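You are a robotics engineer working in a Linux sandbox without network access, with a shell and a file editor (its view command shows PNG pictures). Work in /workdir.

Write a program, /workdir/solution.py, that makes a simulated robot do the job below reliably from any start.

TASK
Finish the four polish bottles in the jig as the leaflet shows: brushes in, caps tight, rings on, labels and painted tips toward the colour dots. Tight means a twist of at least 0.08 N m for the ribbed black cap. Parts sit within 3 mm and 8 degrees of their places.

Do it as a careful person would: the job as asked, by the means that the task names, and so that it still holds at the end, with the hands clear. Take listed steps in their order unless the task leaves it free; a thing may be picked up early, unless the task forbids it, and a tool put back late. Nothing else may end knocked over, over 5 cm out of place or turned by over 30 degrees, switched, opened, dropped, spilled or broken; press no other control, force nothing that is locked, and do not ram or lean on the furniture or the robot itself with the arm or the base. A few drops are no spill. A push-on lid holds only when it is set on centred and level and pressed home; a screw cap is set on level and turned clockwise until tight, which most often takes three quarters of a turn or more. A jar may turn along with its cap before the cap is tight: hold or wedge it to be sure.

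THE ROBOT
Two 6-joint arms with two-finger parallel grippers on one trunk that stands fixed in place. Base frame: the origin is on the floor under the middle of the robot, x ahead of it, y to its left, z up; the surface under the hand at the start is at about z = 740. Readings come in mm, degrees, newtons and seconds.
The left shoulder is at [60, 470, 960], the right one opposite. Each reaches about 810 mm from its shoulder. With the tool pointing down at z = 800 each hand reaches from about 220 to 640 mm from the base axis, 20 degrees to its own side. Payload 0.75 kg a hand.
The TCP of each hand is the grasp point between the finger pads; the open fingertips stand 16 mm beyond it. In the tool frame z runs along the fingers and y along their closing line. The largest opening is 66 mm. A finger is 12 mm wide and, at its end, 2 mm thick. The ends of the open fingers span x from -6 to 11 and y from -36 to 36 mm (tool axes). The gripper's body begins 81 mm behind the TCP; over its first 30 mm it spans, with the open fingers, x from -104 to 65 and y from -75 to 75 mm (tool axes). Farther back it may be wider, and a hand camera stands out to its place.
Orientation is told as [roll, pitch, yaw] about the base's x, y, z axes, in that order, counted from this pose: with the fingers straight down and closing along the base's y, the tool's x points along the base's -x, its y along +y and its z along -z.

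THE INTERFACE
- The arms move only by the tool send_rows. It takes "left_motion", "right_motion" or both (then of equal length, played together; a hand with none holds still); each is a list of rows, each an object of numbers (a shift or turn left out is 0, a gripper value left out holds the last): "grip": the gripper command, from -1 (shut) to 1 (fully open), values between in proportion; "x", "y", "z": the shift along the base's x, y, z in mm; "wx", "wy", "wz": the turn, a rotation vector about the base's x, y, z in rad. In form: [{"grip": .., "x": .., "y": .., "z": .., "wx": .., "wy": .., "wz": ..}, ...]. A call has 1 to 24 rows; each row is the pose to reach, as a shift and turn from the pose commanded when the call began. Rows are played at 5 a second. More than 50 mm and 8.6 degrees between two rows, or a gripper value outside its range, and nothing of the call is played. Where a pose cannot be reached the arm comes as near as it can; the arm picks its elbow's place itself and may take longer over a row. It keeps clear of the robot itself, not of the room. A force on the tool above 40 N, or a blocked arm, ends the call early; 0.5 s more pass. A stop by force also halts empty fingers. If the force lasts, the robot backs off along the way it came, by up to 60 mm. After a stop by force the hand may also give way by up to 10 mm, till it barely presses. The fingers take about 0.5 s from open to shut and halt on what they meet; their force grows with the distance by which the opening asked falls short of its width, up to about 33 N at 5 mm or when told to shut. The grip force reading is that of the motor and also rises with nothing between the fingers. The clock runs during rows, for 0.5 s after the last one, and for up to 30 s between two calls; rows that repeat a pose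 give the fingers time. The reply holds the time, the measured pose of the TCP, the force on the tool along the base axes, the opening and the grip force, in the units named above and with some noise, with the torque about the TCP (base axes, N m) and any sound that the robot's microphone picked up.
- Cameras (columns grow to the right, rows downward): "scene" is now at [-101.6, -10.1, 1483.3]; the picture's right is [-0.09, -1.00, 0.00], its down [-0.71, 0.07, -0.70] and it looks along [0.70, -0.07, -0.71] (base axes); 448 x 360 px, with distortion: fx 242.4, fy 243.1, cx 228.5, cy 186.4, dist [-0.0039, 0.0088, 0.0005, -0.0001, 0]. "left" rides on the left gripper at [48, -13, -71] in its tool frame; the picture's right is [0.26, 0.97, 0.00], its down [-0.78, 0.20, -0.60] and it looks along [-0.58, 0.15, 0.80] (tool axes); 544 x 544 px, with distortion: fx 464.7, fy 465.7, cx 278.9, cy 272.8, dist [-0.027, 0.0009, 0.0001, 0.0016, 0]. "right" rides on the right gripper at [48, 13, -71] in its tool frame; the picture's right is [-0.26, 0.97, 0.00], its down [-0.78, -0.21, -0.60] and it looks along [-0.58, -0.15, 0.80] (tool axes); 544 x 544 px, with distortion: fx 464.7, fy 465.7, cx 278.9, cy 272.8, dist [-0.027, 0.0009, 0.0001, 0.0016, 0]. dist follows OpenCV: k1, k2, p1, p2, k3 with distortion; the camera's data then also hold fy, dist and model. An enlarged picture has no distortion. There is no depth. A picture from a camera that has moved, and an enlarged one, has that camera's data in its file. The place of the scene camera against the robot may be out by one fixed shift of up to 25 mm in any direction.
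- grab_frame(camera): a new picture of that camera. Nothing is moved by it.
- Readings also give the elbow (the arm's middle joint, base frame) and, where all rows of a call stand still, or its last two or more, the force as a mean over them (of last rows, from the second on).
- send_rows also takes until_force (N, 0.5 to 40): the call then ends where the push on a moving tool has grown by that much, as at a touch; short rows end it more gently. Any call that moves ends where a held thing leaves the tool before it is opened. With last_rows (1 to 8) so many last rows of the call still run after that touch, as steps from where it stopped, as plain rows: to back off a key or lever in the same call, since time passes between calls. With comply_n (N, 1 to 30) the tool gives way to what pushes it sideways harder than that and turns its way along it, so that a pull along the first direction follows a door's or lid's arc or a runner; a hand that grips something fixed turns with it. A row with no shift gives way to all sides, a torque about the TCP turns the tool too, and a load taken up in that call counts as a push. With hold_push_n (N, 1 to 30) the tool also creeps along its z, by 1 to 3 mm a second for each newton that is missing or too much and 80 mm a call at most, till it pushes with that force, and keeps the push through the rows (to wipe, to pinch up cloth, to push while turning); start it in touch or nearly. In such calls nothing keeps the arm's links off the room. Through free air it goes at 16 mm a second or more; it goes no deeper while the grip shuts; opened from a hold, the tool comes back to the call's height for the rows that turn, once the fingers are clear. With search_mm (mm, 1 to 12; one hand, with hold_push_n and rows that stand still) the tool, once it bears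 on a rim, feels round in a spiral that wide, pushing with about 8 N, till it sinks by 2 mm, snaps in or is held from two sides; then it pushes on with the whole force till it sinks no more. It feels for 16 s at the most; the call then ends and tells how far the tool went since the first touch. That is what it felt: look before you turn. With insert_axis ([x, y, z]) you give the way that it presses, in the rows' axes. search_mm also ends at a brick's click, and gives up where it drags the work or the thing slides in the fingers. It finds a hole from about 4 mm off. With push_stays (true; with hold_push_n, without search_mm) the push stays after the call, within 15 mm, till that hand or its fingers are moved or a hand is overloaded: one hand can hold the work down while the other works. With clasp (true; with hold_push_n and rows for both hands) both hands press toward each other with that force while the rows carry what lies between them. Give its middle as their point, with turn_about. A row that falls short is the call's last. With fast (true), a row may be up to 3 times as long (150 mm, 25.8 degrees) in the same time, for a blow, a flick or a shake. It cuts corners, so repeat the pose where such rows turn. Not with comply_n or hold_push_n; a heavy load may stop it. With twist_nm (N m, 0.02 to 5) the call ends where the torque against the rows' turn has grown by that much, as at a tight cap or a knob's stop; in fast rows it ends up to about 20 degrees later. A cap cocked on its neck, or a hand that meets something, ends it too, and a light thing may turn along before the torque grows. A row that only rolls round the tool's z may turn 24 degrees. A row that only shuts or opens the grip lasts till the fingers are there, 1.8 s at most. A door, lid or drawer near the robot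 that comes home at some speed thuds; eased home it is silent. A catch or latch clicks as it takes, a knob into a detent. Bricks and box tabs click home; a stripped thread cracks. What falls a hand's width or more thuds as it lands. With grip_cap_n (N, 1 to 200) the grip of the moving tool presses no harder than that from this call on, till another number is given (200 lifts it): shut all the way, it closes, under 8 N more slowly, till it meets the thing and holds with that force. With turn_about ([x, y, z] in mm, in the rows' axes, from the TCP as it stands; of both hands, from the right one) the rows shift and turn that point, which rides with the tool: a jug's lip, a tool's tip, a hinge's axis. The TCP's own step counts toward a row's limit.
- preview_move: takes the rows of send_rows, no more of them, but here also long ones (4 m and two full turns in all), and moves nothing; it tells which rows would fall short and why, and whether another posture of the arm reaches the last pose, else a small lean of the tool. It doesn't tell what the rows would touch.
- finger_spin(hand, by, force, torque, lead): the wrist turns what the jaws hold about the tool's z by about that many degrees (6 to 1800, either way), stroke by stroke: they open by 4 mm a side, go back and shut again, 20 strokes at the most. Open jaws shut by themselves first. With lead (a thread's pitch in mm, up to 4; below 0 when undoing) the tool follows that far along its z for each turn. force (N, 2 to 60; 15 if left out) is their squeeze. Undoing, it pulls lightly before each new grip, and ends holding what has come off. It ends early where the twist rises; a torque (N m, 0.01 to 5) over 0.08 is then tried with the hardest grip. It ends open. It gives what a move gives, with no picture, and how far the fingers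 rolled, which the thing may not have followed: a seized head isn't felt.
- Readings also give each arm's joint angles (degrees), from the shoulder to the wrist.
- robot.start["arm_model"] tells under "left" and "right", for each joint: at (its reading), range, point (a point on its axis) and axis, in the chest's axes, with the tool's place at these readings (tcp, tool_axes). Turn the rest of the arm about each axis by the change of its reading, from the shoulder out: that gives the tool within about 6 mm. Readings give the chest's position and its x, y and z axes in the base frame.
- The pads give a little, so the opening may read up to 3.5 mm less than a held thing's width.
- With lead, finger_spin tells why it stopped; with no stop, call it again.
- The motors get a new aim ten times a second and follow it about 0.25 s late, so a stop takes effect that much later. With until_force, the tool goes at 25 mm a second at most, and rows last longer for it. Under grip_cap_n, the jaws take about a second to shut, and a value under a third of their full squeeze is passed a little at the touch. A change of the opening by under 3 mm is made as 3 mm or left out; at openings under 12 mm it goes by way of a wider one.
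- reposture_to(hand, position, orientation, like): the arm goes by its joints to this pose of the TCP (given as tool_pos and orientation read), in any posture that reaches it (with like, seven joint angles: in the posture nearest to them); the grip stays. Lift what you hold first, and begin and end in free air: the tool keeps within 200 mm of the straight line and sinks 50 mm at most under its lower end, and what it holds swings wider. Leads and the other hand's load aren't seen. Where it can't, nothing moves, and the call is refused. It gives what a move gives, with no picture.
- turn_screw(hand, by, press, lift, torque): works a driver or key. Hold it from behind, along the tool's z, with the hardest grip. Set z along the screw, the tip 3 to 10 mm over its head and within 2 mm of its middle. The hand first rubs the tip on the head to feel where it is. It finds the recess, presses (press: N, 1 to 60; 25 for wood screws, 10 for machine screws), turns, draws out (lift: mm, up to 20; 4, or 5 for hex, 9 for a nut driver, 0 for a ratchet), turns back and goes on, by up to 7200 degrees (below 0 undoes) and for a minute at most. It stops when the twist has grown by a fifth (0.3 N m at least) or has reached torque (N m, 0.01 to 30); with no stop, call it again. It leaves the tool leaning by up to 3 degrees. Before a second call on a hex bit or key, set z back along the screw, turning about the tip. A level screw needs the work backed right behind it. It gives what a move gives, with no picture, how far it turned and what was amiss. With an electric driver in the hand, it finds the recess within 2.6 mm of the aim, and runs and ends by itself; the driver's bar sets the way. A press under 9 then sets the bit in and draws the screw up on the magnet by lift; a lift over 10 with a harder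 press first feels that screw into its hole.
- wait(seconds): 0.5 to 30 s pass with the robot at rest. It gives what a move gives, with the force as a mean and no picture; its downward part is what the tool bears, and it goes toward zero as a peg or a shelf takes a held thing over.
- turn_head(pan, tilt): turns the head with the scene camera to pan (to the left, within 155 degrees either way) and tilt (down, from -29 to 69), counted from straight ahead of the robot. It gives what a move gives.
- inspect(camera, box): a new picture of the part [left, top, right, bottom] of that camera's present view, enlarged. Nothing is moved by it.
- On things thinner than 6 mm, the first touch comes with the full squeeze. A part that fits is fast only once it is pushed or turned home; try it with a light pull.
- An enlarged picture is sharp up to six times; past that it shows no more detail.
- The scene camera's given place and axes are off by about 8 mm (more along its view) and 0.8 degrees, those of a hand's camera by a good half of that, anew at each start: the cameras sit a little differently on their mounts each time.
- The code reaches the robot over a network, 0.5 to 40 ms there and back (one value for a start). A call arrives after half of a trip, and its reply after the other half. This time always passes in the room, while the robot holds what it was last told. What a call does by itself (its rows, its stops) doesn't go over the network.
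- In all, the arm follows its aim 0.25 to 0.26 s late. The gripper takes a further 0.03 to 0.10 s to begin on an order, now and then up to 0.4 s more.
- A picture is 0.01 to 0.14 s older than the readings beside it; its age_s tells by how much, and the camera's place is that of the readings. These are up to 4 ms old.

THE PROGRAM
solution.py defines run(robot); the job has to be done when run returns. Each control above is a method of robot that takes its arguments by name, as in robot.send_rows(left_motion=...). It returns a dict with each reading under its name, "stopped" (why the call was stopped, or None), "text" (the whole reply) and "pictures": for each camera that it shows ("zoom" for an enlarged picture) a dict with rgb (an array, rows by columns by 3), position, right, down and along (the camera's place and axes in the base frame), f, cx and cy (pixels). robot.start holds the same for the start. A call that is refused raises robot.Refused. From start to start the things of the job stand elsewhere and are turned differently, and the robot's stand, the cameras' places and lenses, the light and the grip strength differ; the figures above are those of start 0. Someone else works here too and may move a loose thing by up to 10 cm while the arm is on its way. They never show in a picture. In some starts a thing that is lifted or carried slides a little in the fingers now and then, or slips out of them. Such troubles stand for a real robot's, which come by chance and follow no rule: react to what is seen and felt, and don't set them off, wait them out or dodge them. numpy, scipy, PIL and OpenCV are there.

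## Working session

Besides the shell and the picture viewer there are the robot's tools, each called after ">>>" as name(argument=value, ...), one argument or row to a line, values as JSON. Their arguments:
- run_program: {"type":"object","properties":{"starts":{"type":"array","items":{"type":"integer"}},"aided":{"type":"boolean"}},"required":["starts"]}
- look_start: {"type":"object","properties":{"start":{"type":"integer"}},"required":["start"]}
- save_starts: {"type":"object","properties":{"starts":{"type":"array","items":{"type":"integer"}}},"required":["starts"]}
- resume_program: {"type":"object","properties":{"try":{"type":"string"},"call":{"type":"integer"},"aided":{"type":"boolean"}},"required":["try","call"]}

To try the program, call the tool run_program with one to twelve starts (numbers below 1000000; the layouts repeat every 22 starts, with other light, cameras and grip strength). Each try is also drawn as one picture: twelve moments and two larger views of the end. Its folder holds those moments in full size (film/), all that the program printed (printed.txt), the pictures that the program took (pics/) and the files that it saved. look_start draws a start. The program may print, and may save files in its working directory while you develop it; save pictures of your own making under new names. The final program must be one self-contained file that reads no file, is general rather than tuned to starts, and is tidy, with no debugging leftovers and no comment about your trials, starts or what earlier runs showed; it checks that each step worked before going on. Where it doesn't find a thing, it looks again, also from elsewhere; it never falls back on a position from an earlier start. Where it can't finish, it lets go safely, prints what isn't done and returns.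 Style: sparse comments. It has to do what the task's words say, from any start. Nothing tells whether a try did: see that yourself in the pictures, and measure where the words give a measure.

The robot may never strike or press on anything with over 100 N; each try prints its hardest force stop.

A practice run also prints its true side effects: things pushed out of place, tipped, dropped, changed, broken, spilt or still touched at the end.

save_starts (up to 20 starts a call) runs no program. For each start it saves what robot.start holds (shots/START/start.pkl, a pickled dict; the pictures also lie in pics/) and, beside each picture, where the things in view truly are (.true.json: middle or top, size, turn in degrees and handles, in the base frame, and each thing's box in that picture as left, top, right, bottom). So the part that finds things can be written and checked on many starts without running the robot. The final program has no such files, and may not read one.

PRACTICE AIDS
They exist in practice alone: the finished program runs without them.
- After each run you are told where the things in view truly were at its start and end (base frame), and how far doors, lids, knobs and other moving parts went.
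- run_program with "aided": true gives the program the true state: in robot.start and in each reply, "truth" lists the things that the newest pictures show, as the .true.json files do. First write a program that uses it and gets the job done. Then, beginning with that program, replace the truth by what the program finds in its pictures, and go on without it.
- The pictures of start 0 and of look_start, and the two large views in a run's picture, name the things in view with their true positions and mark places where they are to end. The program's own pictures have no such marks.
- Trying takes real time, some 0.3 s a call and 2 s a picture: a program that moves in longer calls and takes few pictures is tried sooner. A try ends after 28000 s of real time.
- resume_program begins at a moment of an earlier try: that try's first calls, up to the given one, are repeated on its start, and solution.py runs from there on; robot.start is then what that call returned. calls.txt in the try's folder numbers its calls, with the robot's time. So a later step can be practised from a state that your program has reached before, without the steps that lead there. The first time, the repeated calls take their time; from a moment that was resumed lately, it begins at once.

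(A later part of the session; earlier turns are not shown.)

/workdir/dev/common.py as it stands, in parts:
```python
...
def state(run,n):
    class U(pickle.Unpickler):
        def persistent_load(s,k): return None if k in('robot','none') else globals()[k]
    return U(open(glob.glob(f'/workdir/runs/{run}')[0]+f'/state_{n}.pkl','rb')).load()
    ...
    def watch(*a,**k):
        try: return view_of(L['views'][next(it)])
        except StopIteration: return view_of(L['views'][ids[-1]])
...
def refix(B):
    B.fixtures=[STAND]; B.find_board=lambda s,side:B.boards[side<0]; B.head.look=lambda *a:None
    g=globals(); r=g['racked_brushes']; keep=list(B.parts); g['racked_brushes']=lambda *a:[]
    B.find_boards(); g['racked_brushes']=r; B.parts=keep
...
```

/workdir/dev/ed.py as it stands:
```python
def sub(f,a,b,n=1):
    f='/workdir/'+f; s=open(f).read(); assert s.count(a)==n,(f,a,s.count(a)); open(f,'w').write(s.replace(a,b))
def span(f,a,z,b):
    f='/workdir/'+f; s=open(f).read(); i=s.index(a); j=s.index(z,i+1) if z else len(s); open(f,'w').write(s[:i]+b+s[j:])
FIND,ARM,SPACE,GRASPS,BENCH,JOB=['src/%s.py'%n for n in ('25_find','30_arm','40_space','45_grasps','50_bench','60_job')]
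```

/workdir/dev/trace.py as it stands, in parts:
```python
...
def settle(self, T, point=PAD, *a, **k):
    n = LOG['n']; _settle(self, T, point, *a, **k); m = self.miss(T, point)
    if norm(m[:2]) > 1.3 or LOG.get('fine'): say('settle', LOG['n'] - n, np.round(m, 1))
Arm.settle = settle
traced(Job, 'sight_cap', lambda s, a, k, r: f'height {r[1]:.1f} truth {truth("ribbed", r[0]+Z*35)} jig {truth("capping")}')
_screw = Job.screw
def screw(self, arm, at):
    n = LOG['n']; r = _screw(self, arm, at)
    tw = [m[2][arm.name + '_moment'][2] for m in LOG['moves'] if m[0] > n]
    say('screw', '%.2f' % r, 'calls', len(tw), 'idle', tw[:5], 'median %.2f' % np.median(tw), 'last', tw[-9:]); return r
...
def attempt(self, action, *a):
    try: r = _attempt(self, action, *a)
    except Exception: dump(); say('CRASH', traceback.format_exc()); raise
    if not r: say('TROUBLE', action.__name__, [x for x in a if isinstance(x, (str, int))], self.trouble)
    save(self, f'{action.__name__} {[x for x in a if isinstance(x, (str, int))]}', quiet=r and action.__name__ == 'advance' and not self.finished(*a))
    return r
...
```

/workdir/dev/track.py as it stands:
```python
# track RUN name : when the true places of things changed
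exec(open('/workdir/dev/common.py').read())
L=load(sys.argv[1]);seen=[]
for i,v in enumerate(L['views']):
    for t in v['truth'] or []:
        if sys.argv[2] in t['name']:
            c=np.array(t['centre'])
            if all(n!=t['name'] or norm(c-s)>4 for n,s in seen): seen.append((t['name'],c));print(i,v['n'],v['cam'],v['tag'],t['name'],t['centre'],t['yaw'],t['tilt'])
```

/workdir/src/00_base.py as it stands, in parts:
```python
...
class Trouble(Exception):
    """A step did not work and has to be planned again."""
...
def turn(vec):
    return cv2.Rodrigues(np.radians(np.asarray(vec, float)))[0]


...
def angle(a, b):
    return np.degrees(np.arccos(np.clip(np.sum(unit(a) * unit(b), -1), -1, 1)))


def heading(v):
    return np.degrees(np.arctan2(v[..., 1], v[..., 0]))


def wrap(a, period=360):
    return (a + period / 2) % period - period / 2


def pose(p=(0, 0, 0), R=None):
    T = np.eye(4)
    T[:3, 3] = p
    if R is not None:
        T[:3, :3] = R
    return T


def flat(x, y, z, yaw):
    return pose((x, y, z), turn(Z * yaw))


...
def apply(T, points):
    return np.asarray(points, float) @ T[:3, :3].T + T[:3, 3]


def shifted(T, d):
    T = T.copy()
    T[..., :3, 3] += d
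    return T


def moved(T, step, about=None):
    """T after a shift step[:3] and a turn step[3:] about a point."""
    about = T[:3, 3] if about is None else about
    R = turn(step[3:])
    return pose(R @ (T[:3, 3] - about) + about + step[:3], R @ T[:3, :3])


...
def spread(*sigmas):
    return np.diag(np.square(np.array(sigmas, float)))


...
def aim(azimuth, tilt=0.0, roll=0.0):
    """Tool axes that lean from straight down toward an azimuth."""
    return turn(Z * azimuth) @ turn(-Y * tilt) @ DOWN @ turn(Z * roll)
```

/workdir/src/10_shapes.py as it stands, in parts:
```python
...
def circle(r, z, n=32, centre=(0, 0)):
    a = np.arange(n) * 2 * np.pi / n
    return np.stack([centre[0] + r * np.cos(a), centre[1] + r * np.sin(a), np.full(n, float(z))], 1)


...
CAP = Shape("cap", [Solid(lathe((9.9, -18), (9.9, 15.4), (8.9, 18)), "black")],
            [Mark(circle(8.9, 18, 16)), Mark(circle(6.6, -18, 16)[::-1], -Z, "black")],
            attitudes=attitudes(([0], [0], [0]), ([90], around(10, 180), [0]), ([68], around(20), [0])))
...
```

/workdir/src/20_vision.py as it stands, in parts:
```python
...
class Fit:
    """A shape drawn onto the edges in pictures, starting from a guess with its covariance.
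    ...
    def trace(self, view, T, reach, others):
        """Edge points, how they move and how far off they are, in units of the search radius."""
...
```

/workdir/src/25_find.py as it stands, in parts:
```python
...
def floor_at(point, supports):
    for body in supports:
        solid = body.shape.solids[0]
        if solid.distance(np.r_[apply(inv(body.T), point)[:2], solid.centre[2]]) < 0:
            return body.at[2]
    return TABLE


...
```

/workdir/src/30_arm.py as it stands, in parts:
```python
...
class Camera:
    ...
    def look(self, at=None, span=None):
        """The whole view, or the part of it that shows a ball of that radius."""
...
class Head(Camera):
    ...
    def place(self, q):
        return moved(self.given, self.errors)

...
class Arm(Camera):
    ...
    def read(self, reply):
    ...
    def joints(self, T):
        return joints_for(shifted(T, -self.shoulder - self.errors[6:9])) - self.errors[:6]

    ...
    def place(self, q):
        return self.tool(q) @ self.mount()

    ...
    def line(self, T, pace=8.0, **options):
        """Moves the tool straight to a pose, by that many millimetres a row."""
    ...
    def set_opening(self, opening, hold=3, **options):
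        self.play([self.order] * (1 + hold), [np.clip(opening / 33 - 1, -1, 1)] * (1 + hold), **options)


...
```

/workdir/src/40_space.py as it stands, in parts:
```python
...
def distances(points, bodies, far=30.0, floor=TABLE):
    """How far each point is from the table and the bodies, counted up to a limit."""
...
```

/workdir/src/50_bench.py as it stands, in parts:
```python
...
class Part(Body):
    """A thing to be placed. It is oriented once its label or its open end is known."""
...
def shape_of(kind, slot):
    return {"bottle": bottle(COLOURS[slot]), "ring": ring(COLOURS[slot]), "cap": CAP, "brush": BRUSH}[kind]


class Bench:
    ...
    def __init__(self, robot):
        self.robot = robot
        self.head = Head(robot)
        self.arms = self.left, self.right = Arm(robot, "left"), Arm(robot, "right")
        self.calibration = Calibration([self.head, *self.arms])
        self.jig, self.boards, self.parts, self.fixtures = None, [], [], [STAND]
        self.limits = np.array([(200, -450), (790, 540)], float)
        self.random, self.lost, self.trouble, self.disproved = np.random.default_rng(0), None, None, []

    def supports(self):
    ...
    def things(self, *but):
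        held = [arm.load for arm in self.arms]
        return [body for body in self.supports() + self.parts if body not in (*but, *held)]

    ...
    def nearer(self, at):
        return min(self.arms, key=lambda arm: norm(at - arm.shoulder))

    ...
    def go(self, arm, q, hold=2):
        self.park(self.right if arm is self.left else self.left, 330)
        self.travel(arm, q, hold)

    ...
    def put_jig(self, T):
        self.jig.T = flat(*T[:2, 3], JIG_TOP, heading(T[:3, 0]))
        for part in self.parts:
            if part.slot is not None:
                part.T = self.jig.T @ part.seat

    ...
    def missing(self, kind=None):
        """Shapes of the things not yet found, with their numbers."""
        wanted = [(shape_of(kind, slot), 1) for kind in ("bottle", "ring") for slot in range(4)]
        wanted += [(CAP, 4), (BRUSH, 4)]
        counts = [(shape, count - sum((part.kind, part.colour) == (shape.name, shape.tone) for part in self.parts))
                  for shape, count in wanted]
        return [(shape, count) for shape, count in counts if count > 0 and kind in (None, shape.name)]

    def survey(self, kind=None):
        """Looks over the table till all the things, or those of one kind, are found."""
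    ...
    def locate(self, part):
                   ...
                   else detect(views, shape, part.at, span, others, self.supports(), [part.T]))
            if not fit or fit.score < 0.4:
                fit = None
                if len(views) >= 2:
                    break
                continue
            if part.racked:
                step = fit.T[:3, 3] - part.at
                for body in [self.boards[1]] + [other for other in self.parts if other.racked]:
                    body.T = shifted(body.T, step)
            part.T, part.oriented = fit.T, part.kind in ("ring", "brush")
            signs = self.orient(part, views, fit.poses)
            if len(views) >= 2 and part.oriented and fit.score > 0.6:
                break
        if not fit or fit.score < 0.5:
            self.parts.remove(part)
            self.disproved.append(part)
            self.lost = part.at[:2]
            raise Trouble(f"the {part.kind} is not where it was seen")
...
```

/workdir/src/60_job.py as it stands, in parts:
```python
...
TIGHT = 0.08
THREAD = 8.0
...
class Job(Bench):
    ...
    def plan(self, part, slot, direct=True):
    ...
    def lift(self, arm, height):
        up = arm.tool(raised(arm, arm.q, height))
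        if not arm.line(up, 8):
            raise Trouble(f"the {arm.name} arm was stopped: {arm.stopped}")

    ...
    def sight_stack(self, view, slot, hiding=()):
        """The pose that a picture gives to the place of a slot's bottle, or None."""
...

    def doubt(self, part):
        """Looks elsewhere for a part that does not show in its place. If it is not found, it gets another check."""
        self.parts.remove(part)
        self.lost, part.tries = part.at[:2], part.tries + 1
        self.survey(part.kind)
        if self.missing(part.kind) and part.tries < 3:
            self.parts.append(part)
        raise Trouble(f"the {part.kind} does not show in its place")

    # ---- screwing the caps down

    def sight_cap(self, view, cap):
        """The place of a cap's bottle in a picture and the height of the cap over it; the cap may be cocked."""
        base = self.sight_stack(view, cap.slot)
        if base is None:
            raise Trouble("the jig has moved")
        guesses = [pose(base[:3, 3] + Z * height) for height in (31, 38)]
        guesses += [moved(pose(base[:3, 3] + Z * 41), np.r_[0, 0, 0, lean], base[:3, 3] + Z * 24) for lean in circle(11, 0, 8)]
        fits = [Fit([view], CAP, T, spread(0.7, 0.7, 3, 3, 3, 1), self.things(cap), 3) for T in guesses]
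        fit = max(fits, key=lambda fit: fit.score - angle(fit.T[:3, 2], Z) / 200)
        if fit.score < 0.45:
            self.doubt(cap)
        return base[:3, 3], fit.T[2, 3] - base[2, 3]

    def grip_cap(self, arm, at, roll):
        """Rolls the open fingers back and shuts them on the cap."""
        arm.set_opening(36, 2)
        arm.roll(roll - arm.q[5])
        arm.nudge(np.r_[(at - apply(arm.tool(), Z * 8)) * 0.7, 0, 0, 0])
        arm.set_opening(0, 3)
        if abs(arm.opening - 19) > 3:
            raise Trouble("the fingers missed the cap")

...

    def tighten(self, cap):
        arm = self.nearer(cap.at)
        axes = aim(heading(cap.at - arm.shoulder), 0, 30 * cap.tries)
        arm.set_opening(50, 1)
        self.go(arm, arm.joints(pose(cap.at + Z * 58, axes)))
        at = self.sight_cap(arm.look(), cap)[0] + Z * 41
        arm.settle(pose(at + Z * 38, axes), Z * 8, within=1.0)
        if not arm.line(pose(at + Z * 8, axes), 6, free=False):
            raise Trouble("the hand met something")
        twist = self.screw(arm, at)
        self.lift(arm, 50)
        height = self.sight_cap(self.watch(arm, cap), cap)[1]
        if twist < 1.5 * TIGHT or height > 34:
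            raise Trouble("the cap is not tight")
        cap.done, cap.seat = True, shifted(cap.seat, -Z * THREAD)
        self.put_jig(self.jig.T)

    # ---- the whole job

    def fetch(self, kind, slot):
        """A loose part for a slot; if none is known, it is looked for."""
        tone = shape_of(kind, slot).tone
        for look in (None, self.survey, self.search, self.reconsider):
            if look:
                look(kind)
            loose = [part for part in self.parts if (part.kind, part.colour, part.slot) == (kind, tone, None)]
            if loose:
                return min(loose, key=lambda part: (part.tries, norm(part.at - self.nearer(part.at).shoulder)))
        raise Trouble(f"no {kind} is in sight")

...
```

>>> run_program(
  starts=[9,10,11,12,14,15],
  aided=true,
)

```text
start 9: the program ran to its end; ended at 1893 s after 1252 calls; force stops 0; side effects: none; picture: runs/037_start9/film.png
truly, at the start (base frame, mm): capping jig middle [555.0, -5.0, 752.0], turned -131.0 degrees; square pink bottle middle [592.0, 262.0, 772.0], turned 151.0 degrees; pink swatch ring middle [542.0, 348.0, 753.0], turned -90.0 degrees; square teal bottle middle [478.0, 315.0, 772.0], turned -142.0 degrees; bottle brush middle [543.0, -209.0, 778.0], turned -90.0 degrees; teal swatch ring middle [682.0, 376.0, 753.0], turned 150.0 degrees; square purple bottle middle [644.0, 192.0, 754.0], turned 175.0 degrees; bottle brush middle [609.0, -209.0, 778.0], turned -90.0 degrees; purple swatch ring middle [528.0, 392.0, 751.0], turned -94.0 degrees; square orange bottle middle [543.0, 272.0, 772.0], turned -90.0 degrees; bottle brush middle [675.0, -209.0, 778.0], turned -90.0 degrees; orange swatch ring middle [599.0, 331.0, 753.0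], turned -172.0 degrees; ribbed black cap middle [520.0, -306.0, 758.0], turned 51.0 degrees; ribbed black cap middle [368.0, -200.0, 750.0], turned 169.0 degrees; ribbed black cap middle [609.0, -281.0, 766.0], turned -90.0 degrees; ribbed black cap middle [365.0, -342.0, 750.0], turned -144.0 degrees
truly, at the end (base frame, mm): capping jig middle [338.0, -17.0, 752.0], turned -117.0 degrees; square pink bottle middle [390.0, 77.0, 773.0], turned -117.0 degrees; pink swatch ring middle [382.0, 82.0, 790.0], turned -117.0 degrees; square teal bottle middle [357.0, 14.0, 773.0], turned -118.0 degrees; teal swatch ring middle [347.0, 19.0, 790.0], turned -119.0 degrees; square purple bottle middle [324.0, -50.0, 773.0], turned -118.0 degrees; purple swatch ring middle [314.0, -47.0, 790.0], turned -115.0 degrees; square orange bottle middle [290.0, -115.0, 773.0], turned -118.0 degrees; orange swatch ring middle [280.0, -109.0, 790.0], turned -118.0 degrees; ribbed black cap middle [324.0, -50.0, 803.0], turned -87.0 degrees; ribbed black cap middle [357.0, 14.0, 803.0], turned -67.0 degrees; ribbed black cap middle [290.0, -115.0, 803.0], turned 93.0 degrees; ribbed black cap middle [390.0, 77.0, 803.0], turned 9.0 degrees; black powder jar middle [446.0, -490.0, 761.0], turned -90.0 degrees; purple powder jar middle [446.0, -555.0, 761.0], turned -90.0 degrees; yellow powder jar middle [511.0, -490.0, 761.0], turned -90.0 degrees
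All four bottles are finished.

start 10: the program ran to its end; ended at 2382 s after 1521 calls; force stops 0; side effects: none; picture: runs/037_start10/film.png
truly, at the start (base frame, mm): capping jig middle [537.0, -16.0, 752.0], turned 148.0 degrees; square pink bottle middle [639.0, 297.0, 772.0], turned -146.0 degrees; bottle brush middle [472.0, -207.0, 778.0], turned -89.0 degrees; pink swatch ring middle [515.0, 402.0, 747.0], turned -175.0 degrees; square teal bottle middle [454.0, 199.0, 754.0], turned -127.0 degrees; bottle brush middle [538.0, -206.0, 778.0], turned -89.0 degrees; teal swatch ring middle [716.0, 375.0, 751.0], turned 164.0 degrees; square purple bottle middle [704.0, 254.0, 772.0], turned -42.0 degrees; bottle brush middle [604.0, -205.0, 778.0], turned -89.0 degrees; purple swatch ring middle [542.0, 337.0, 753.0], turned 170.0 degrees; square orange bottle middle [477.0, 344.0, 772.0], turned -84.0 degrees; bottle brush middle [670.0, -204.0, 778.0], turned -89.0 degrees; orange swatch ring middle [534.0, 235.0, 754.0], turned 143.0 degrees; ribbed black cap middle [459.0, -288.0, 758.0], turned -102.0 degrees; ribbed black cap middle [539.0, -278.0, 766.0], turned -89.0 degrees; ribbed black cap middle [605.0, -277.0, 766.0], turned -89.0 degrees
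truly, at the end (base frame, mm): capping jig middle [351.0, 16.0, 752.0], turned 121.0 degrees; square pink bottle middle [405.0, -78.0, 773.0], turned 121.0 degrees; pink swatch ring middle [515.0, 403.0, 747.0], turned -175.0 degrees; square teal bottle middle [367.0, -17.0, 773.0], turned 121.0 degrees; teal swatch ring middle [717.0, 376.0, 751.0], turned 164.0 degrees; square purple bottle middle [331.0, 45.0, 773.0], turned 121.0 degrees; purple swatch ring middle [340.0, 50.0, 790.0], turned 121.0 degrees; square orange bottle middle [293.0, 107.0, 773.0], turned 120.0 degrees; orange swatch ring middle [301.0, 113.0, 790.0], turned 121.0 degrees; ribbed black cap middle [405.0, -78.0, 811.0], turned -89.0 degrees; ribbed black cap middle [367.0, -17.0, 803.0], turned -72.0 degrees; ribbed black cap middle [293.0, 107.0, 803.0], turned -112.0 degrees; ribbed black cap middle [331.0, 45.0, 803.0], turned -67.0 degrees; black powder jar middle [446.0, -490.0, 761.0], turned -90.0 degrees; purple powder jar middle [446.0, -555.0, 761.0], turned -90.0 degrees; yellow powder jar middle [511.0, -490.0, 761.0], turned -90.0 degrees
Not done (no way to grasp the ring): cap of the pink place, ring of the pink place, ring of the teal place.

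start 11: the program ran to its end; ended at 1994 s after 1290 calls; force stops 0; side effects: none; picture: runs/037_start11/film.png
truly, at the start (base frame, mm): capping jig middle [553.0, 70.0, 752.0], turned 142.0 degrees; square pink bottle middle [609.0, 272.0, 772.0], turned -90.0 degrees; bottle brush middle [477.0, -209.0, 778.0], turned -90.0 degrees; pink swatch ring middle [542.0, 348.0, 753.0], turned -90.0 degrees; square teal bottle middle [524.0, 195.0, 754.0], turned 41.0 degrees; bottle brush middle [543.0, -209.0, 778.0], turned -90.0 degrees; teal swatch ring middle [691.0, 396.0, 748.0], turned -135.0 degrees; square purple bottle middle [675.0, 272.0, 772.0], turned -90.0 degrees; bottle brush middle [609.0, -209.0, 778.0], turned -90.0 degrees; purple swatch ring middle [476.0, 348.0, 753.0], turned -90.0 degrees; square orange bottle middle [607.0, 206.0, 754.0], turned 29.0 degrees; bottle brush middle [675.0, -209.0, 778.0], turned -90.0 degrees; orange swatch ring middle [615.0, 380.0, 753.0], turned 90.0 degrees; ribbed black cap middle [416.0, -152.0, 750.0], turned 165.0 degrees; ribbed black cap middle [541.0, -147.0, 750.0], turned 118.0 degrees; ribbed black cap middle [509.0, -239.0, 758.0], turned 72.0 degrees
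truly, at the end (base frame, mm): capping jig middle [336.0, 17.0, 752.0], turned 107.0 degrees; square pink bottle middle [366.0, -86.0, 773.0], turned 107.0 degrees; pink swatch ring middle [377.0, -83.0, 790.0], turned 107.0 degrees; square teal bottle middle [344.0, -17.0, 773.0], turned 107.0 degrees; teal swatch ring middle [355.0, -13.0, 790.0], turned 108.0 degrees; square purple bottle middle [323.0, 51.0, 773.0], turned 107.0 degrees; purple swatch ring middle [333.0, 54.0, 790.0], turned 107.0 degrees; square orange bottle middle [302.0, 120.0, 773.0], turned 107.0 degrees; orange swatch ring middle [312.0, 124.0, 790.0], turned 108.0 degrees; ribbed black cap middle [366.0, -86.0, 803.0], turned -105.0 degrees; ribbed black cap middle [302.0, 120.0, 803.0], turned -14.0 degrees; ribbed black cap middle [323.0, 51.0, 803.0], turned -33.0 degrees; ribbed black cap middle [344.0, -17.0, 803.0], turned -129.0 degrees; black powder jar middle [446.0, -490.0, 761.0], turned -90.0 degrees; purple powder jar middle [446.0, -555.0, 761.0], turned -90.0 degrees; yellow powder jar middle [511.0, -490.0, 761.0], turned -90.0 degrees
All four bottles are finished.

start 12: the program ran to its end; ended at 2182 s after 1407 calls; force stops 0; side effects: none; picture: runs/037_start12/film.png
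truly, at the start (base frame, mm): capping jig middle [552.0, 1.0, 752.0], turned 83.0 degrees; square pink bottle middle [609.0, 272.0, 772.0], turned -90.0 degrees; pink swatch ring middle [542.0, 348.0, 753.0], turned -90.0 degrees; square teal bottle middle [599.0, 192.0, 754.0], turned 112.0 degrees; bottle brush middle [543.0, -209.0, 778.0], turned -90.0 degrees; teal swatch ring middle [674.0, 360.0, 753.0], turned -99.0 degrees; square purple bottle middle [619.0, 423.0, 754.0], turned -116.0 degrees; bottle brush middle [609.0, -209.0, 778.0], turned -90.0 degrees; purple swatch ring middle [476.0, 348.0, 753.0], turned -90.0 degrees; square orange bottle middle [675.0, 259.0, 772.0], turned -25.0 degrees; bottle brush middle [675.0, -209.0, 778.0], turned -90.0 degrees; orange swatch ring middle [608.0, 348.0, 753.0], turned -90.0 degrees; ribbed black cap middle [477.0, -281.0, 766.0], turned -90.0 degrees; ribbed black cap middle [432.0, -308.0, 755.0], turned -145.0 degrees; ribbed black cap middle [549.0, -334.0, 750.0], turned -94.0 degrees; ribbed black cap middle [527.0, -257.0, 758.0], turned 134.0 degrees
truly, at the end (base frame, mm): capping jig middle [360.0, -20.0, 752.0], turned 63.0 degrees; square pink bottle middle [309.0, -115.0, 773.0], turned 63.0 degrees; pink swatch ring middle [319.0, -121.0, 790.0], turned 64.0 degrees; square teal bottle middle [341.0, -51.0, 773.0], turned 63.0 degrees; teal swatch ring middle [350.0, -55.0, 790.0], turned 64.0 degrees; square purple bottle middle [374.0, 14.0, 773.0], turned 63.0 degrees; purple swatch ring middle [384.0, 8.0, 790.0], turned 63.0 degrees; square orange bottle middle [405.0, 78.0, 773.0], turned 63.0 degrees; orange swatch ring middle [415.0, 75.0, 790.0], turned 64.0 degrees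; ribbed black cap middle [309.0, -115.0, 803.0], turned -55.0 degrees; ribbed black cap middle [405.0, 78.0, 803.0], turned -86.0 degrees; ribbed black cap middle [341.0, -51.0, 803.0], turned -86.0 degrees; ribbed black cap middle [374.0, 14.0, 803.0], turned -71.0 degrees; black powder jar middle [446.0, -490.0, 761.0], turned -90.0 degrees; purple powder jar middle [446.0, -555.0, 761.0], turned -90.0 degrees; yellow powder jar middle [511.0, -490.0, 761.0], turned -90.0 degrees
All four bottles are finished.

start 14: the program ran to its end; ended at 1990 s after 1310 calls; force stops 0; side effects: none; picture: runs/037_start14/film.png
truly, at the start (base frame, mm): capping jig middle [528.0, -9.0, 752.0], turned 99.0 degrees; square pink bottle middle [609.0, 272.0, 772.0], turned -90.0 degrees; pink swatch ring middle [542.0, 348.0, 753.0], turned -90.0 degrees; square teal bottle middle [582.0, 197.0, 754.0], turned -173.0 degrees; teal swatch ring middle [674.0, 348.0, 753.0], turned -90.0 degrees; square purple bottle middle [706.0, 198.0, 754.0], turned 117.0 degrees; bottle brush middle [609.0, -209.0, 778.0], turned -90.0 degrees; purple swatch ring middle [476.0, 348.0, 753.0], turned -90.0 degrees; square orange bottle middle [523.0, 283.0, 772.0], turned -179.0 degrees; bottle brush middle [675.0, -209.0, 778.0], turned -90.0 degrees; orange swatch ring middle [608.0, 348.0, 753.0], turned -90.0 degrees; ribbed black cap middle [473.0, -330.0, 754.0], turned -16.0 degrees; ribbed black cap middle [524.0, -274.0, 758.0], turned 37.0 degrees; ribbed black cap middle [609.0, -281.0, 766.0], turned -90.0 degrees; ribbed black cap middle [675.0, -281.0, 766.0], turned -90.0 degrees; bottle board middle [576.0, 310.0, 744.0], turned -90.0 degrees
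truly, at the end (base frame, mm): capping jig middle [337.0, -7.0, 752.0], turned 103.0 degrees; square pink bottle middle [357.0, -112.0, 773.0], turned 103.0 degrees; pink swatch ring middle [368.0, -110.0, 790.0], turned 97.0 degrees; square teal bottle middle [342.0, -42.0, 773.0], turned 102.0 degrees; teal swatch ring middle [352.0, -39.0, 790.0], turned 107.0 degrees; square purple bottle middle [325.0, 28.0, 773.0], turned 102.0 degrees; purple swatch ring middle [336.0, 30.0, 790.0], turned 103.0 degrees; square orange bottle middle [310.0, 98.0, 773.0], turned 103.0 degrees; orange swatch ring middle [320.0, 101.0, 790.0], turned 103.0 degrees; ribbed black cap middle [357.0, -112.0, 803.0], turned -172.0 degrees; ribbed black cap middle [342.0, -42.0, 803.0], turned -65.0 degrees; ribbed black cap middle [325.0, 28.0, 803.0], turned -50.0 degrees; ribbed black cap middle [310.0, 98.0, 803.0], turned -92.0 degrees; black powder jar middle [446.0, -490.0, 761.0], turned -90.0 degrees; purple powder jar middle [446.0, -555.0, 761.0], turned -90.0 degrees; yellow powder jar middle [511.0, -490.0, 761.0], turned -90.0 degrees
All four bottles are finished.

start 15: the program ran to its end; ended at 2086 s after 1360 calls; force stops 0; side effects: none; picture: runs/037_start15/film.png
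truly, at the start (base frame, mm): capping jig middle [532.0, 67.0, 752.0], turned 42.0 degrees; square pink bottle middle [649.0, 202.0, 754.0], turned -71.0 degrees; pink swatch ring middle [542.0, 348.0, 753.0], turned -90.0 degrees; square teal bottle middle [493.0, 257.0, 772.0], turned -142.0 degrees; teal swatch ring middle [667.0, 397.0, 748.0], turned 177.0 degrees; square purple bottle middle [703.0, 288.0, 772.0], turned -120.0 degrees; bottle brush middle [609.0, -209.0, 778.0], turned -90.0 degrees; purple swatch ring middle [477.0, 343.0, 753.0], turned 26.0 degrees; square orange bottle middle [563.0, 263.0, 772.0], turned 79.0 degrees; bottle brush middle [675.0, -209.0, 778.0], turned -90.0 degrees; orange swatch ring middle [625.0, 326.0, 753.0], turned -17.0 degrees; ribbed black cap middle [434.0, -180.0, 756.0], turned 141.0 degrees; ribbed black cap middle [550.0, -302.0, 758.0], turned 94.0 degrees; ribbed black cap middle [501.0, -279.0, 758.0], turned 46.0 degrees; ribbed black cap middle [515.0, -234.0, 758.0], turned 85.0 degrees; brush board middle [576.0, -245.0, 765.0], turned -90.0 degrees
truly, at the end (base frame, mm): capping jig middle [325.0, -21.0, 752.0], turned 73.0 degrees; square pink bottle middle [290.0, -122.0, 773.0], turned 73.0 degrees; pink swatch ring middle [301.0, -127.0, 790.0], turned 68.0 degrees; square teal bottle middle [311.0, -54.0, 773.0], turned 72.0 degrees; teal swatch ring middle [321.0, -56.0, 790.0], turned 73.0 degrees; square purple bottle middle [333.0, 15.0, 773.0], turned 73.0 degrees; purple swatch ring middle [342.0, 12.0, 790.0], turned 73.0 degrees; square orange bottle middle [354.0, 84.0, 773.0], turned 73.0 degrees; orange swatch ring middle [364.0, 81.0, 790.0], turned 74.0 degrees; ribbed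 black cap middle [290.0, -122.0, 803.0], turned 87.0 degrees; ribbed black cap middle [354.0, 84.0, 803.0], turned -62.0 degrees; ribbed black cap middle [311.0, -54.0, 803.0], turned -17.0 degrees; ribbed black cap middle [333.0, 15.0, 803.0], turned -28.0 degrees; black powder jar middle [446.0, -490.0, 761.0], turned -90.0 degrees; purple powder jar middle [446.0, -555.0, 761.0], turned -90.0 degrees; yellow powder jar middle [511.0, -490.0, 761.0], turned -90.0 degrees
All four bottles are finished.
```

```bash
cd /workdir && N=12 ./sm 037 | cut -c1-200
```

```text
## 037_start10 picks 16 pulls 3 rocks 1/10 twists 0.33/107 0.28/108 0.33/107  heights 38.2 31.2 39.0 31.4 38.7 31.9 
[497 856s v84] TROUBLE advance ['cap', 0] the cap does not show in its place
[844 1314s v100] TROUBLE advance ['cap', 3] the cap is not where it was seen
[1016 1569s v116] TROUBLE advance ['cap', 0] the cap is not where it was seen
[1029 1588s v124] TROUBLE advance ['cap', 0] the cap is not where it was seen
[1047 1604s v139] survey missing [('cap', 'black', 1)]
[1109 1703s v173] survey missing [('cap', 'black', 1)]
[1354 2060s v323] TROUBLE advance ['ring', 1] no way to grasp the ring
[1362 2078s v327] TROUBLE advance ['ring', 1] no way to grasp the ring
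[1521 2381s v380] END real 1187 cpu 113
## 037_start11 picks 22 pulls 2 rocks 4/7 twists 0.33/107 0.26/107 0.28/107 0.28/107  heights 38.4 31.5 38.1 31.2 36.8 31.2 37.1 31.4 
[1184 1828s v114] sight_load 0.77 n110 [ 0.1 0.2 -0.2 -2.4 -8.1 -5.3] SLID 
[1290 1994s v127] END real 959 cpu 55
## 037_start12 picks 24 pulls 3 rocks 6/15 twists 0.34/107 0.32/107 0.17/106 0.33/107  heights 38.3 31.2 38.2 30.9 37.1 31.8 38.8 31.8 
[1006 1580s v106] TROUBLE advance ['cap', 3] the cap is not where it was seen
[1298 2013s v137] TROUBLE advance ['ring', 2] the ring has moved
[1307 2030s v141] TROUBLE advance ['ring', 2] the ring is not where it was seen
[1407 2182s v157] END real 1112 cpu 61
## 037_start14 picks 23 pulls 3 rocks 5/9 twists 0.23/106 0.26/107 0.26/107 0.32/107  heights 38.3 31.4 38.7 30.8 38.1 31.5 38.6 31.8 
[117 221s v34] == secure [] real 112
[267 482s v54] sight_load 0.90 n91 [ 4. 0.4 -4.4 1.8 0. 2.2] SLID 
[1163 1750s v112] sight_load 0.86 n118 [ 1.5 -0. -2.3 -4.2 -6.5 2. ] SLID 
[1310 1990s v129] END real 989 cpu 53
## 037_start15 picks 22 pulls 6 rocks 5/6 twists 0.26/107 0.22/107 0.20/106 0.22/106  heights 37.9 31.1 37.7 30.8 36.7 31.2 38.4 31.6 
[159 285s v44] == secure [] real 138
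[229 425s v54] TROUBLE advance ['bottle', 1] the bottle is not where it was seen
[496 884s v99] sight_load 0.68 n69 [ 0. -0. 4.1 0.3 0.9 -0.1] SLID 
[1244 1910s v138] TROUBLE advance ['ring', 1] the ring does not sit right
[1360 2086s v154] END real 994 cpu 66
## 037_start9 picks 18 pulls 6 rocks 6/9 twists 0.27/107 0.27/108 0.22/106 0.27/107  heights 38.0 31.4 37.2 31.9 38.7 31.5 38.5 31.5 
[1252 1893s v133] END real 961 cpu 55
```

```bash
cd /workdir && ./ln 037_start10 440 500 | cut -c1-200; grep "tea-ring" runs/037_start10/log.txt | head -3 | cut -c1-200;  ./vw 037_start10 70-72,320-322 3 0.9
```

```text
[441 772s v75] confirm OK whi-brush 3 [([293.0, 106.0, 785.0], -20.0, 0)] jig [([351.0, 16.0, 752.0], 121.0, 0)]
[447 785s v77] locate bla-cap (460.1,-286.6,761.1) yaw 78 tilt 90.2 views 2 oriented True [([460.0, -289.0, 758.0], -11.0, 90)]
[447 785s v77] plan bla-cap right final True cost 5.3 w 19.8 open 36 tilt 54/36 to (406.6,-76.9,811.0) yaw 136 tilt 0.0
[456 804s v78] pick bla-cap (460.1,-287.8,761.1) yaw 53 tilt 90.2 opening 18.8 held [0.97 0. 0.13]
[459 812s v79] sight_load 0.76 n59 [ 0.2 -0.1 0.3 0.1 -0. -0.1] 
[468 823s v79] lower short 6.1 miss [ 0.9 -1.8 -6.1 -0.7 -0. -0. ] F [-7.1, -7.1, 12.5]
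[473 829s v79] rock False
[474 829s v79] lower short 5.9 miss [-0.8 -1.9 -5.9 -0.8 -0.2 0.2] F [-2.6, -4.5, 12.1]
[479 835s v79] rock False
[480 836s v79] lower short 6.1 miss [-1. -2.1 -6.1 -0.4 -0.2 0.1] F [3.8, 0.8, 12.7]
[485 842s v79] rock False
[486 842s v79] lower short 6.1 miss [-1.2 -2.6 -6.1 -0.1 -0. -0.1] F [2.6, -0.2, 10.9]
[496 856s v83] find_boards (578.1,310.3,748.0) yaw 180 tilt 0.0 | (569.1,-237.6,751.3) yaw 1 tilt 0.0 racked 0
[497 856s v84] survey missing []
[497 856s v84] TROUBLE advance ['cap', 0] the cap does not show in its place
[499 856s v86] find_jig (351.3,16.8,765.0) yaw 121 tilt 0.0 remote 13 [([351.0, 16.0, 752.0], 121.0, 0)]
[1354 2060s v323] locate tea-ring (716.0,364.0,753.7) yaw 164 tilt 34.8 views 2 oriented True [([717.0, 375.0, 751.0], 164.0, 35)]
[1362 2078s v327] locate tea-ring (715.4,365.2,752.6) yaw 165 tilt 34.8 views 2 oriented True [([717.0, 375.0, 751.0], 164.0, 35)]
[1445 2203s v342] locate tea-ring (716.0,365.7,752.1) yaw 163 tilt 35.0 views 2 oriented True [([717.0, 376.0, 751.0], 164.0, 35)]
```

View /workdir/m1.png

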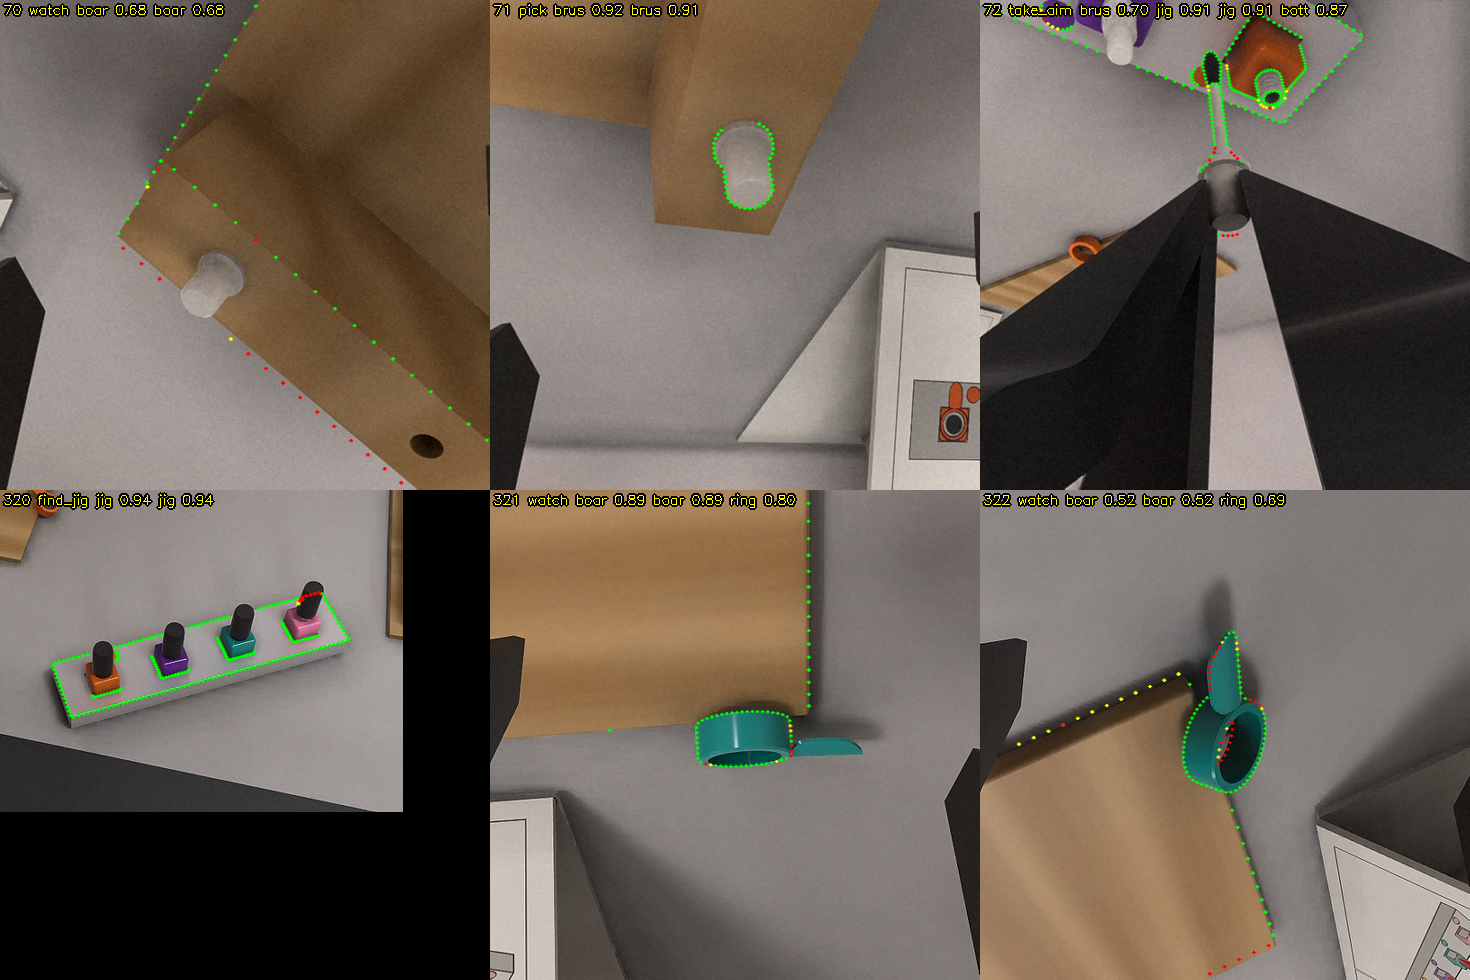

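```bash
cd /workdir && python3 dev/track.py 037_start10 ribbed | cut -c1-150 | head -20; ./vw 037_start10 78-83,98,99 4 0.8
```

```text
0 3 scene overlook ribbed black cap [459.0, -288.0, 758.0] -102.0 90
0 3 scene overlook ribbed black cap [539.0, -278.0, 766.0] -89.0 0
0 3 scene overlook ribbed black cap [605.0, -277.0, 766.0] -89.0 0
78 459 right take_aim ribbed black cap [375.0, -47.0, 877.0] -60.0 1
79 492 right tighten ribbed black cap [414.0, -82.0, 817.0] -86.0 31
89 518 right take_aim ribbed black cap [350.0, 0.0, 848.0] -59.0 1
90 552 right tighten ribbed black cap [405.0, -78.0, 811.0] -88.0 0
90 552 right tighten ribbed black cap [367.0, -17.0, 811.0] -72.0 0
91 669 right watch ribbed black cap [367.0, -17.0, 803.0] -72.0 0
105 866 right take_aim ribbed black cap [293.0, 62.0, 855.0] -112.0 1
106 886 left tighten ribbed black cap [293.0, 106.0, 811.0] -112.0 0
107 1001 left watch ribbed black cap [293.0, 107.0, 803.0] -112.0 0
```

View /workdir/m1.png

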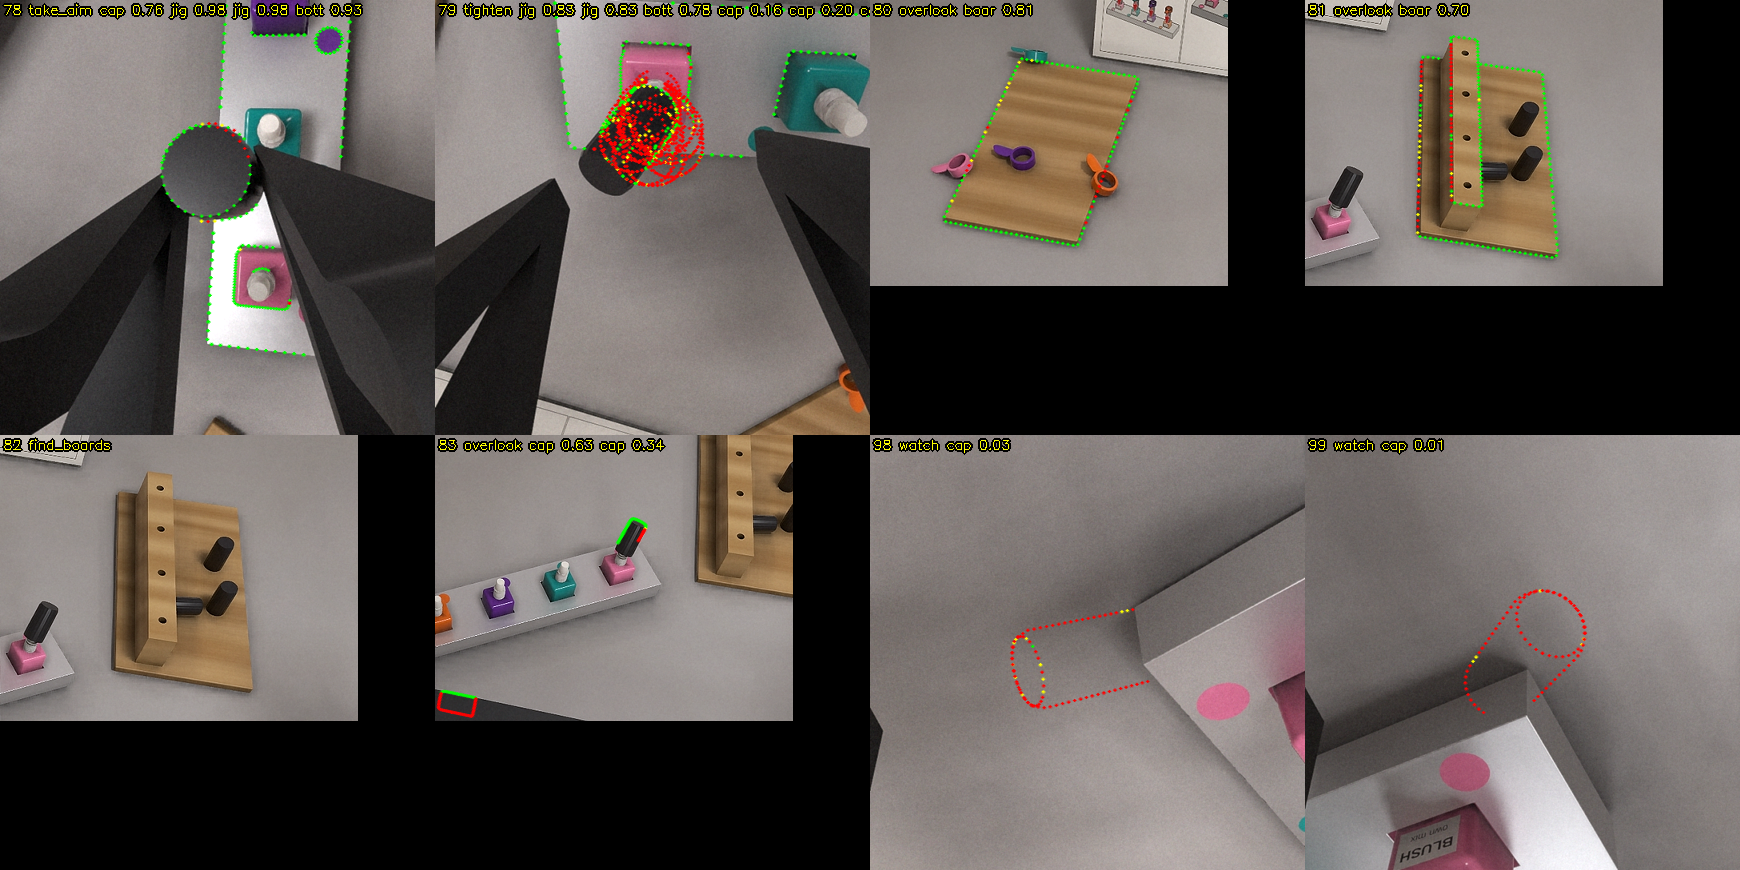

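```bash
cd /workdir && cat > /tmp/e.py <<'E'
exec(open('/workdir/dev/ed.py').read())
span(JOB,'    def doubt(self, part):','    def grip_cap(','''    def doubt(self, part):
        """Looks elsewhere for a part that does not show in its place. If it is not found, it gets another check."""
        self.parts.remove(part)
        self.lost, part.tries, known = part.at[:2], part.tries + 1, list(self.parts)
        self.survey(part.kind)
        for other in [other for other in self.parts if other not in known and not other.racked]:
            self.attempt(self.locate, other)
        (self.parts if self.missing(part.kind) and part.tries < 3 else self.doubted).append(part)
        raise Trouble(f"the {part.kind} does not show in its place")

    # ---- screwing the caps down

    def sight_cap(self, view, cap):
        """The place of a cap's bottle in a picture and the pose of the cap, which may be cocked."""
        base = self.sight_stack(view, cap.slot)
        if base is None:
            raise Trouble("the jig has moved")
        at = base[:3, 3]
        guesses = [pose(at + Z * height) for height in (31, 38)]
        guesses += [moved(pose(at + Z * (39 + lean / 4)), np.r_[0, 0, 0, axis], at + Z * (21 + lean / 4))
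                    for lean in (11, 21, 31) for axis in circle(lean, 0, 3 + lean // 2)]
        fits = [Fit([view], CAP, T, spread(1, 1, 3, 4, 4, 1), self.things(cap), 3) for T in guesses]
        fit = max(fits, key=lambda fit: fit.score - angle(fit.T[:3, 2], Z) / 250)
        if fit.score < 0.45:
            self.doubt(cap)
        return at, fit.T

''')
span(JOB,'    def tighten(self, cap):','    # ---- the whole job','''    def tighten(self, cap):
        arm = self.nearer(cap.at)
        axes = aim(heading(cap.at - arm.shoulder), 0, 30 * cap.tries)
        arm.set_opening(66, 1)
        self.go(arm, arm.joints(pose(cap.at + Z * 58, axes)))
        base, seen = self.sight_cap(arm.look(), cap)
        at, cocked = base + Z * 41, angle(seen[:3, 2], Z) > 12
        if cocked:
            axes = turn(Z * wrap(heading(seen[:3, 2]) - heading(axes[:, 1]), 180)) @ axes
            arm.line(pose(at + Z * 50, axes))
        arm.settle(pose(at + Z * 38, axes), Z * 8, within=1.0)
        if not arm.line(pose(at + Z * 8, axes), 6, free=False):
            raise Trouble("the hand met something")
        if cocked:
            arm.set_opening(22, 3)
        twist = self.screw(arm, at)
        self.lift(arm, 50)
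        base, seen = self.sight_cap(self.watch(arm, cap), cap)
        if twist < 1.5 * TIGHT or seen[2, 3] - base[2] > 34:
            raise Trouble("the cap is not tight")
        cap.done, cap.seat = True, shifted(cap.seat, -Z * THREAD)
        self.put_jig(self.jig.T)

''')
sub(JOB,'''        raise Trouble(f"no {kind} is in sight")''','''        self.parts += [part for part in self.doubted if (part.kind, part.slot) == (kind, slot)][-1:]
        raise Trouble(f"no {kind} is in sight")''')
sub(BENCH,'''        self.random, self.lost, self.trouble, self.disproved = np.random.default_rng(0), None, None, []
''','''        self.random, self.lost, self.trouble = np.random.default_rng(0), None, None
        self.disproved, self.doubted = [], []
''')
sub(BENCH,'''                for body in [self.boards[1]] + [other for other in self.parts if other.racked]:
                    body.T = shifted(body.T, step)
''','''                for body in [self.boards[1]] + [other for other in self.parts if other.racked]:
                    body.T = shifted(body.T, step * (1, 1, 0))
''')
sub('dev/trace.py','''f'height {r[1]:.1f} truth''','''f'height {r[1][2,3]-r[0][2]:.1f} lean {angle(r[1][:3,2],Z):.0f} truth''')
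E
python3 /tmp/e.py; cat > dev/mc.py <<'E'
exec(open('/workdir/dev/common.py').read())
kind=sys.argv[1]; N=int(sys.argv[2]); rng=np.random.default_rng(int(sys.argv[3]) if len(sys.argv)>3 else 1)
B=state('037_start10',441); B.doubted=[]
B.parts=[p for p in B.parts if p.slot is not None and (kind!='bottle') or p.racked]
B.boards[0].T=flat(576,310,748,0); B.boards[1].T=flat(576,-245,748,0); refix(B)
for a in B.arms: a.errors*=0
shape=shape_of(kind,1); board=B.boards[kind in('cap','brush')]
def settle_z(T):
    for z in np.arange(800,740,-.5):
        P=apply(shifted(T,Z*(z-T[2,3])),shape.surface)
        d=distances(P,[board],30)
        if d.min()<.3: return shifted(T,Z*(z-T[2,3])),P,d
def draw():
    while True:
        mode=rng.choice(['flat','lean'])
        c=board.at[:2]+rng.uniform(-1,1,2)*(165,125)
        if mode=='flat':
            R=turn(Z*rng.uniform(0,360))@turn(Y*(0 if kind=='ring' else 90*(rng.random()<.75)))
        else:
            e=rng.integers(4); n=[X,-X,Y,-Y][e]; half=(135,75 if kind in('ring','bottle') else 70)
            c=board.at[:2]+rng.uniform(-1,1,2)*half; c[e//2]=board.at[e//2]+n[e//2]*(half[e//2]+rng.uniform(0,14))
            R=turn(np.cross(Z,n)*rng.uniform(12,38))@turn(Z*rng.uniform(0,360))@turn(Y*(0 if kind=='ring' else 90*(kind!='bottle' or rng.random()<.5)))
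        T,P,d=settle_z(pose((*c,780),R))
        if T[2,3]>775: continue
        if distances(P,B.fixtures,30,-np.inf).min()<-3: continue
        low=P[:,2].min()
        if mode=='flat' and (low<741 or floor_at(T[:3,3],[board])>741) or mode=='lean' and low<741.5 and distances(P,[board],30,-np.inf).min()<1.5: return mode,T
bad=0;costs=[];t=time.time()
for i in range(N):
    mode,T=draw(); p=Part(shape,T); p.oriented=True; B.parts.append(p)
    try: m=B.plan(p,1); costs.append(m.cost)
    except Trouble: bad+=1; print('NO',mode,T[:3,3].round(),'x',T[:3,0],'y',T[:3,1],'z',T[:3,2])
    B.parts.remove(p)
print(kind,'bad',bad,'of',N,'cost',np.percentile(costs,[50,90,100]),'time',(time.time()-t)/N)
E
(python3 dev/mc.py ring 200 > /tmp/r.txt &  python3 dev/mc.py cap 120 > /tmp/c.txt; wait); cat /tmp/r.txt /tmp/c.txt
```

```text
NO flat [657. 217. 745.] x [ 0.35 -0.94  0.  ] y [0.94 0.35 0.  ] z [0. 0. 1.]
NO lean [721. 242. 750.] x [-0.79  0.5   0.34] y [-0.46 -0.87  0.2 ] z [0.4  0.   0.92]
NO flat [685. 217. 745.] x [ 0.68 -0.74  0.  ] y [0.74 0.68 0.  ] z [0. 0. 1.]
NO lean [721. 324. 750.] x [-0.92  0.04  0.4 ] y [-0.04 -1.    0.02] z [0.4  0.   0.92]
ring bad 4 of 200 cost [ 1.84  6.15 11.84] time 0.17413172364234925
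NO lean [ 722. -244.  750.] x [-0.34 -0.   -0.94] y [ 0.94  0.12 -0.33] z [ 0.11 -0.99 -0.04]
NO lean [ 698. -168.  756.] x [-0.   -0.27 -0.96] y [ 0.98 -0.2   0.06] z [-0.2  -0.94  0.27]
NO flat [ 683. -184.  766.] x [0.7  0.72 0.  ] y [-0.72  0.7   0.  ] z [0. 0. 1.]
NO flat [ 728. -208.  750.] x [-0.  0. -1.] y [-0.98 -0.18  0.  ] z [-0.18  0.98  0.  ]
NO flat [ 720. -145.  750.] x [-0. -0. -1.] y [ 0.98 -0.22  0.  ] z [-0.22 -0.98  0.  ]
NO flat [ 695. -140.  750.] x [ 0. -0. -1.] y [0.4  0.92 0.  ] z [ 0.92 -0.4   0.  ]
NO lean [ 718. -175.  756.] x [-0.34 -0.   -0.94] y [ 0.45 -0.88 -0.16] z [-0.83 -0.48  0.3 ]
NO lean [ 723. -261.  754.] x [-0.34  0.   -0.94] y [-0.77 -0.57  0.28] z [-0.54  0.82  0.2 ]
NO flat [ 703. -181.  758.] x [ 0. -0. -1.] y [0.47 0.88 0.  ] z [ 0.88 -0.47  0.  ]
NO flat [ 717. -155.  750.] x [-0.  0. -1.] y [-0.94 -0.34  0.  ] z [-0.34  0.94  0.  ]
NO lean [ 613. -167.  755.] x [-0.   -0.3  -0.95] y [-0.91 -0.4   0.13] z [-0.42  0.87 -0.27]
NO flat [ 628. -141.  750.] x [-0.  0. -1.] y [-0.79 -0.61  0.  ] z [-0.61  0.79  0.  ]
NO flat [ 684. -132.  750.] x [ 0. -0. -1.] y [0.89 0.45 0.  ] z [ 0.45 -0.89  0.  ]
NO lean [ 720. -202.  751.] x [-0.47  0.   -0.88] y [-0.88 -0.05  0.47] z [-0.04  1.    0.02]
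NO lean [ 719. -266.  756.] x [-0.48  0.   -0.87] y [-0.47 -0.85  0.26] z [-0.74  0.53  0.41]
NO lean [ 602. -166.  755.] x [-0.   -0.38 -0.93] y [-0.94 -0.31  0.13] z [-0.34  0.87 -0.35]
NO flat [ 723. -182.  758.] x [-0.72  0.7   0.  ] y [-0.7  -0.72  0.  ] z [0. 0. 1.]
NO flat [ 638. -143.  750.] x [ 0. -0. -1.] y [0.73 0.69 0.  ] z [ 0.69 -0.73  0.  ]
NO lean [ 724. -198.  752.] x [-0.38 -0.   -0.92] y [ 0.83  0.45 -0.34] z [ 0.41 -0.89 -0.17]
NO flat [ 670. -129.  750.] x [ 0.  0. -1.] y [-1.    0.03  0.  ] z [0.03 1.   0.  ]
cap bad 20 of 120 cost [ 6.38  9.2  15.48] time 0.6248260239760081
```

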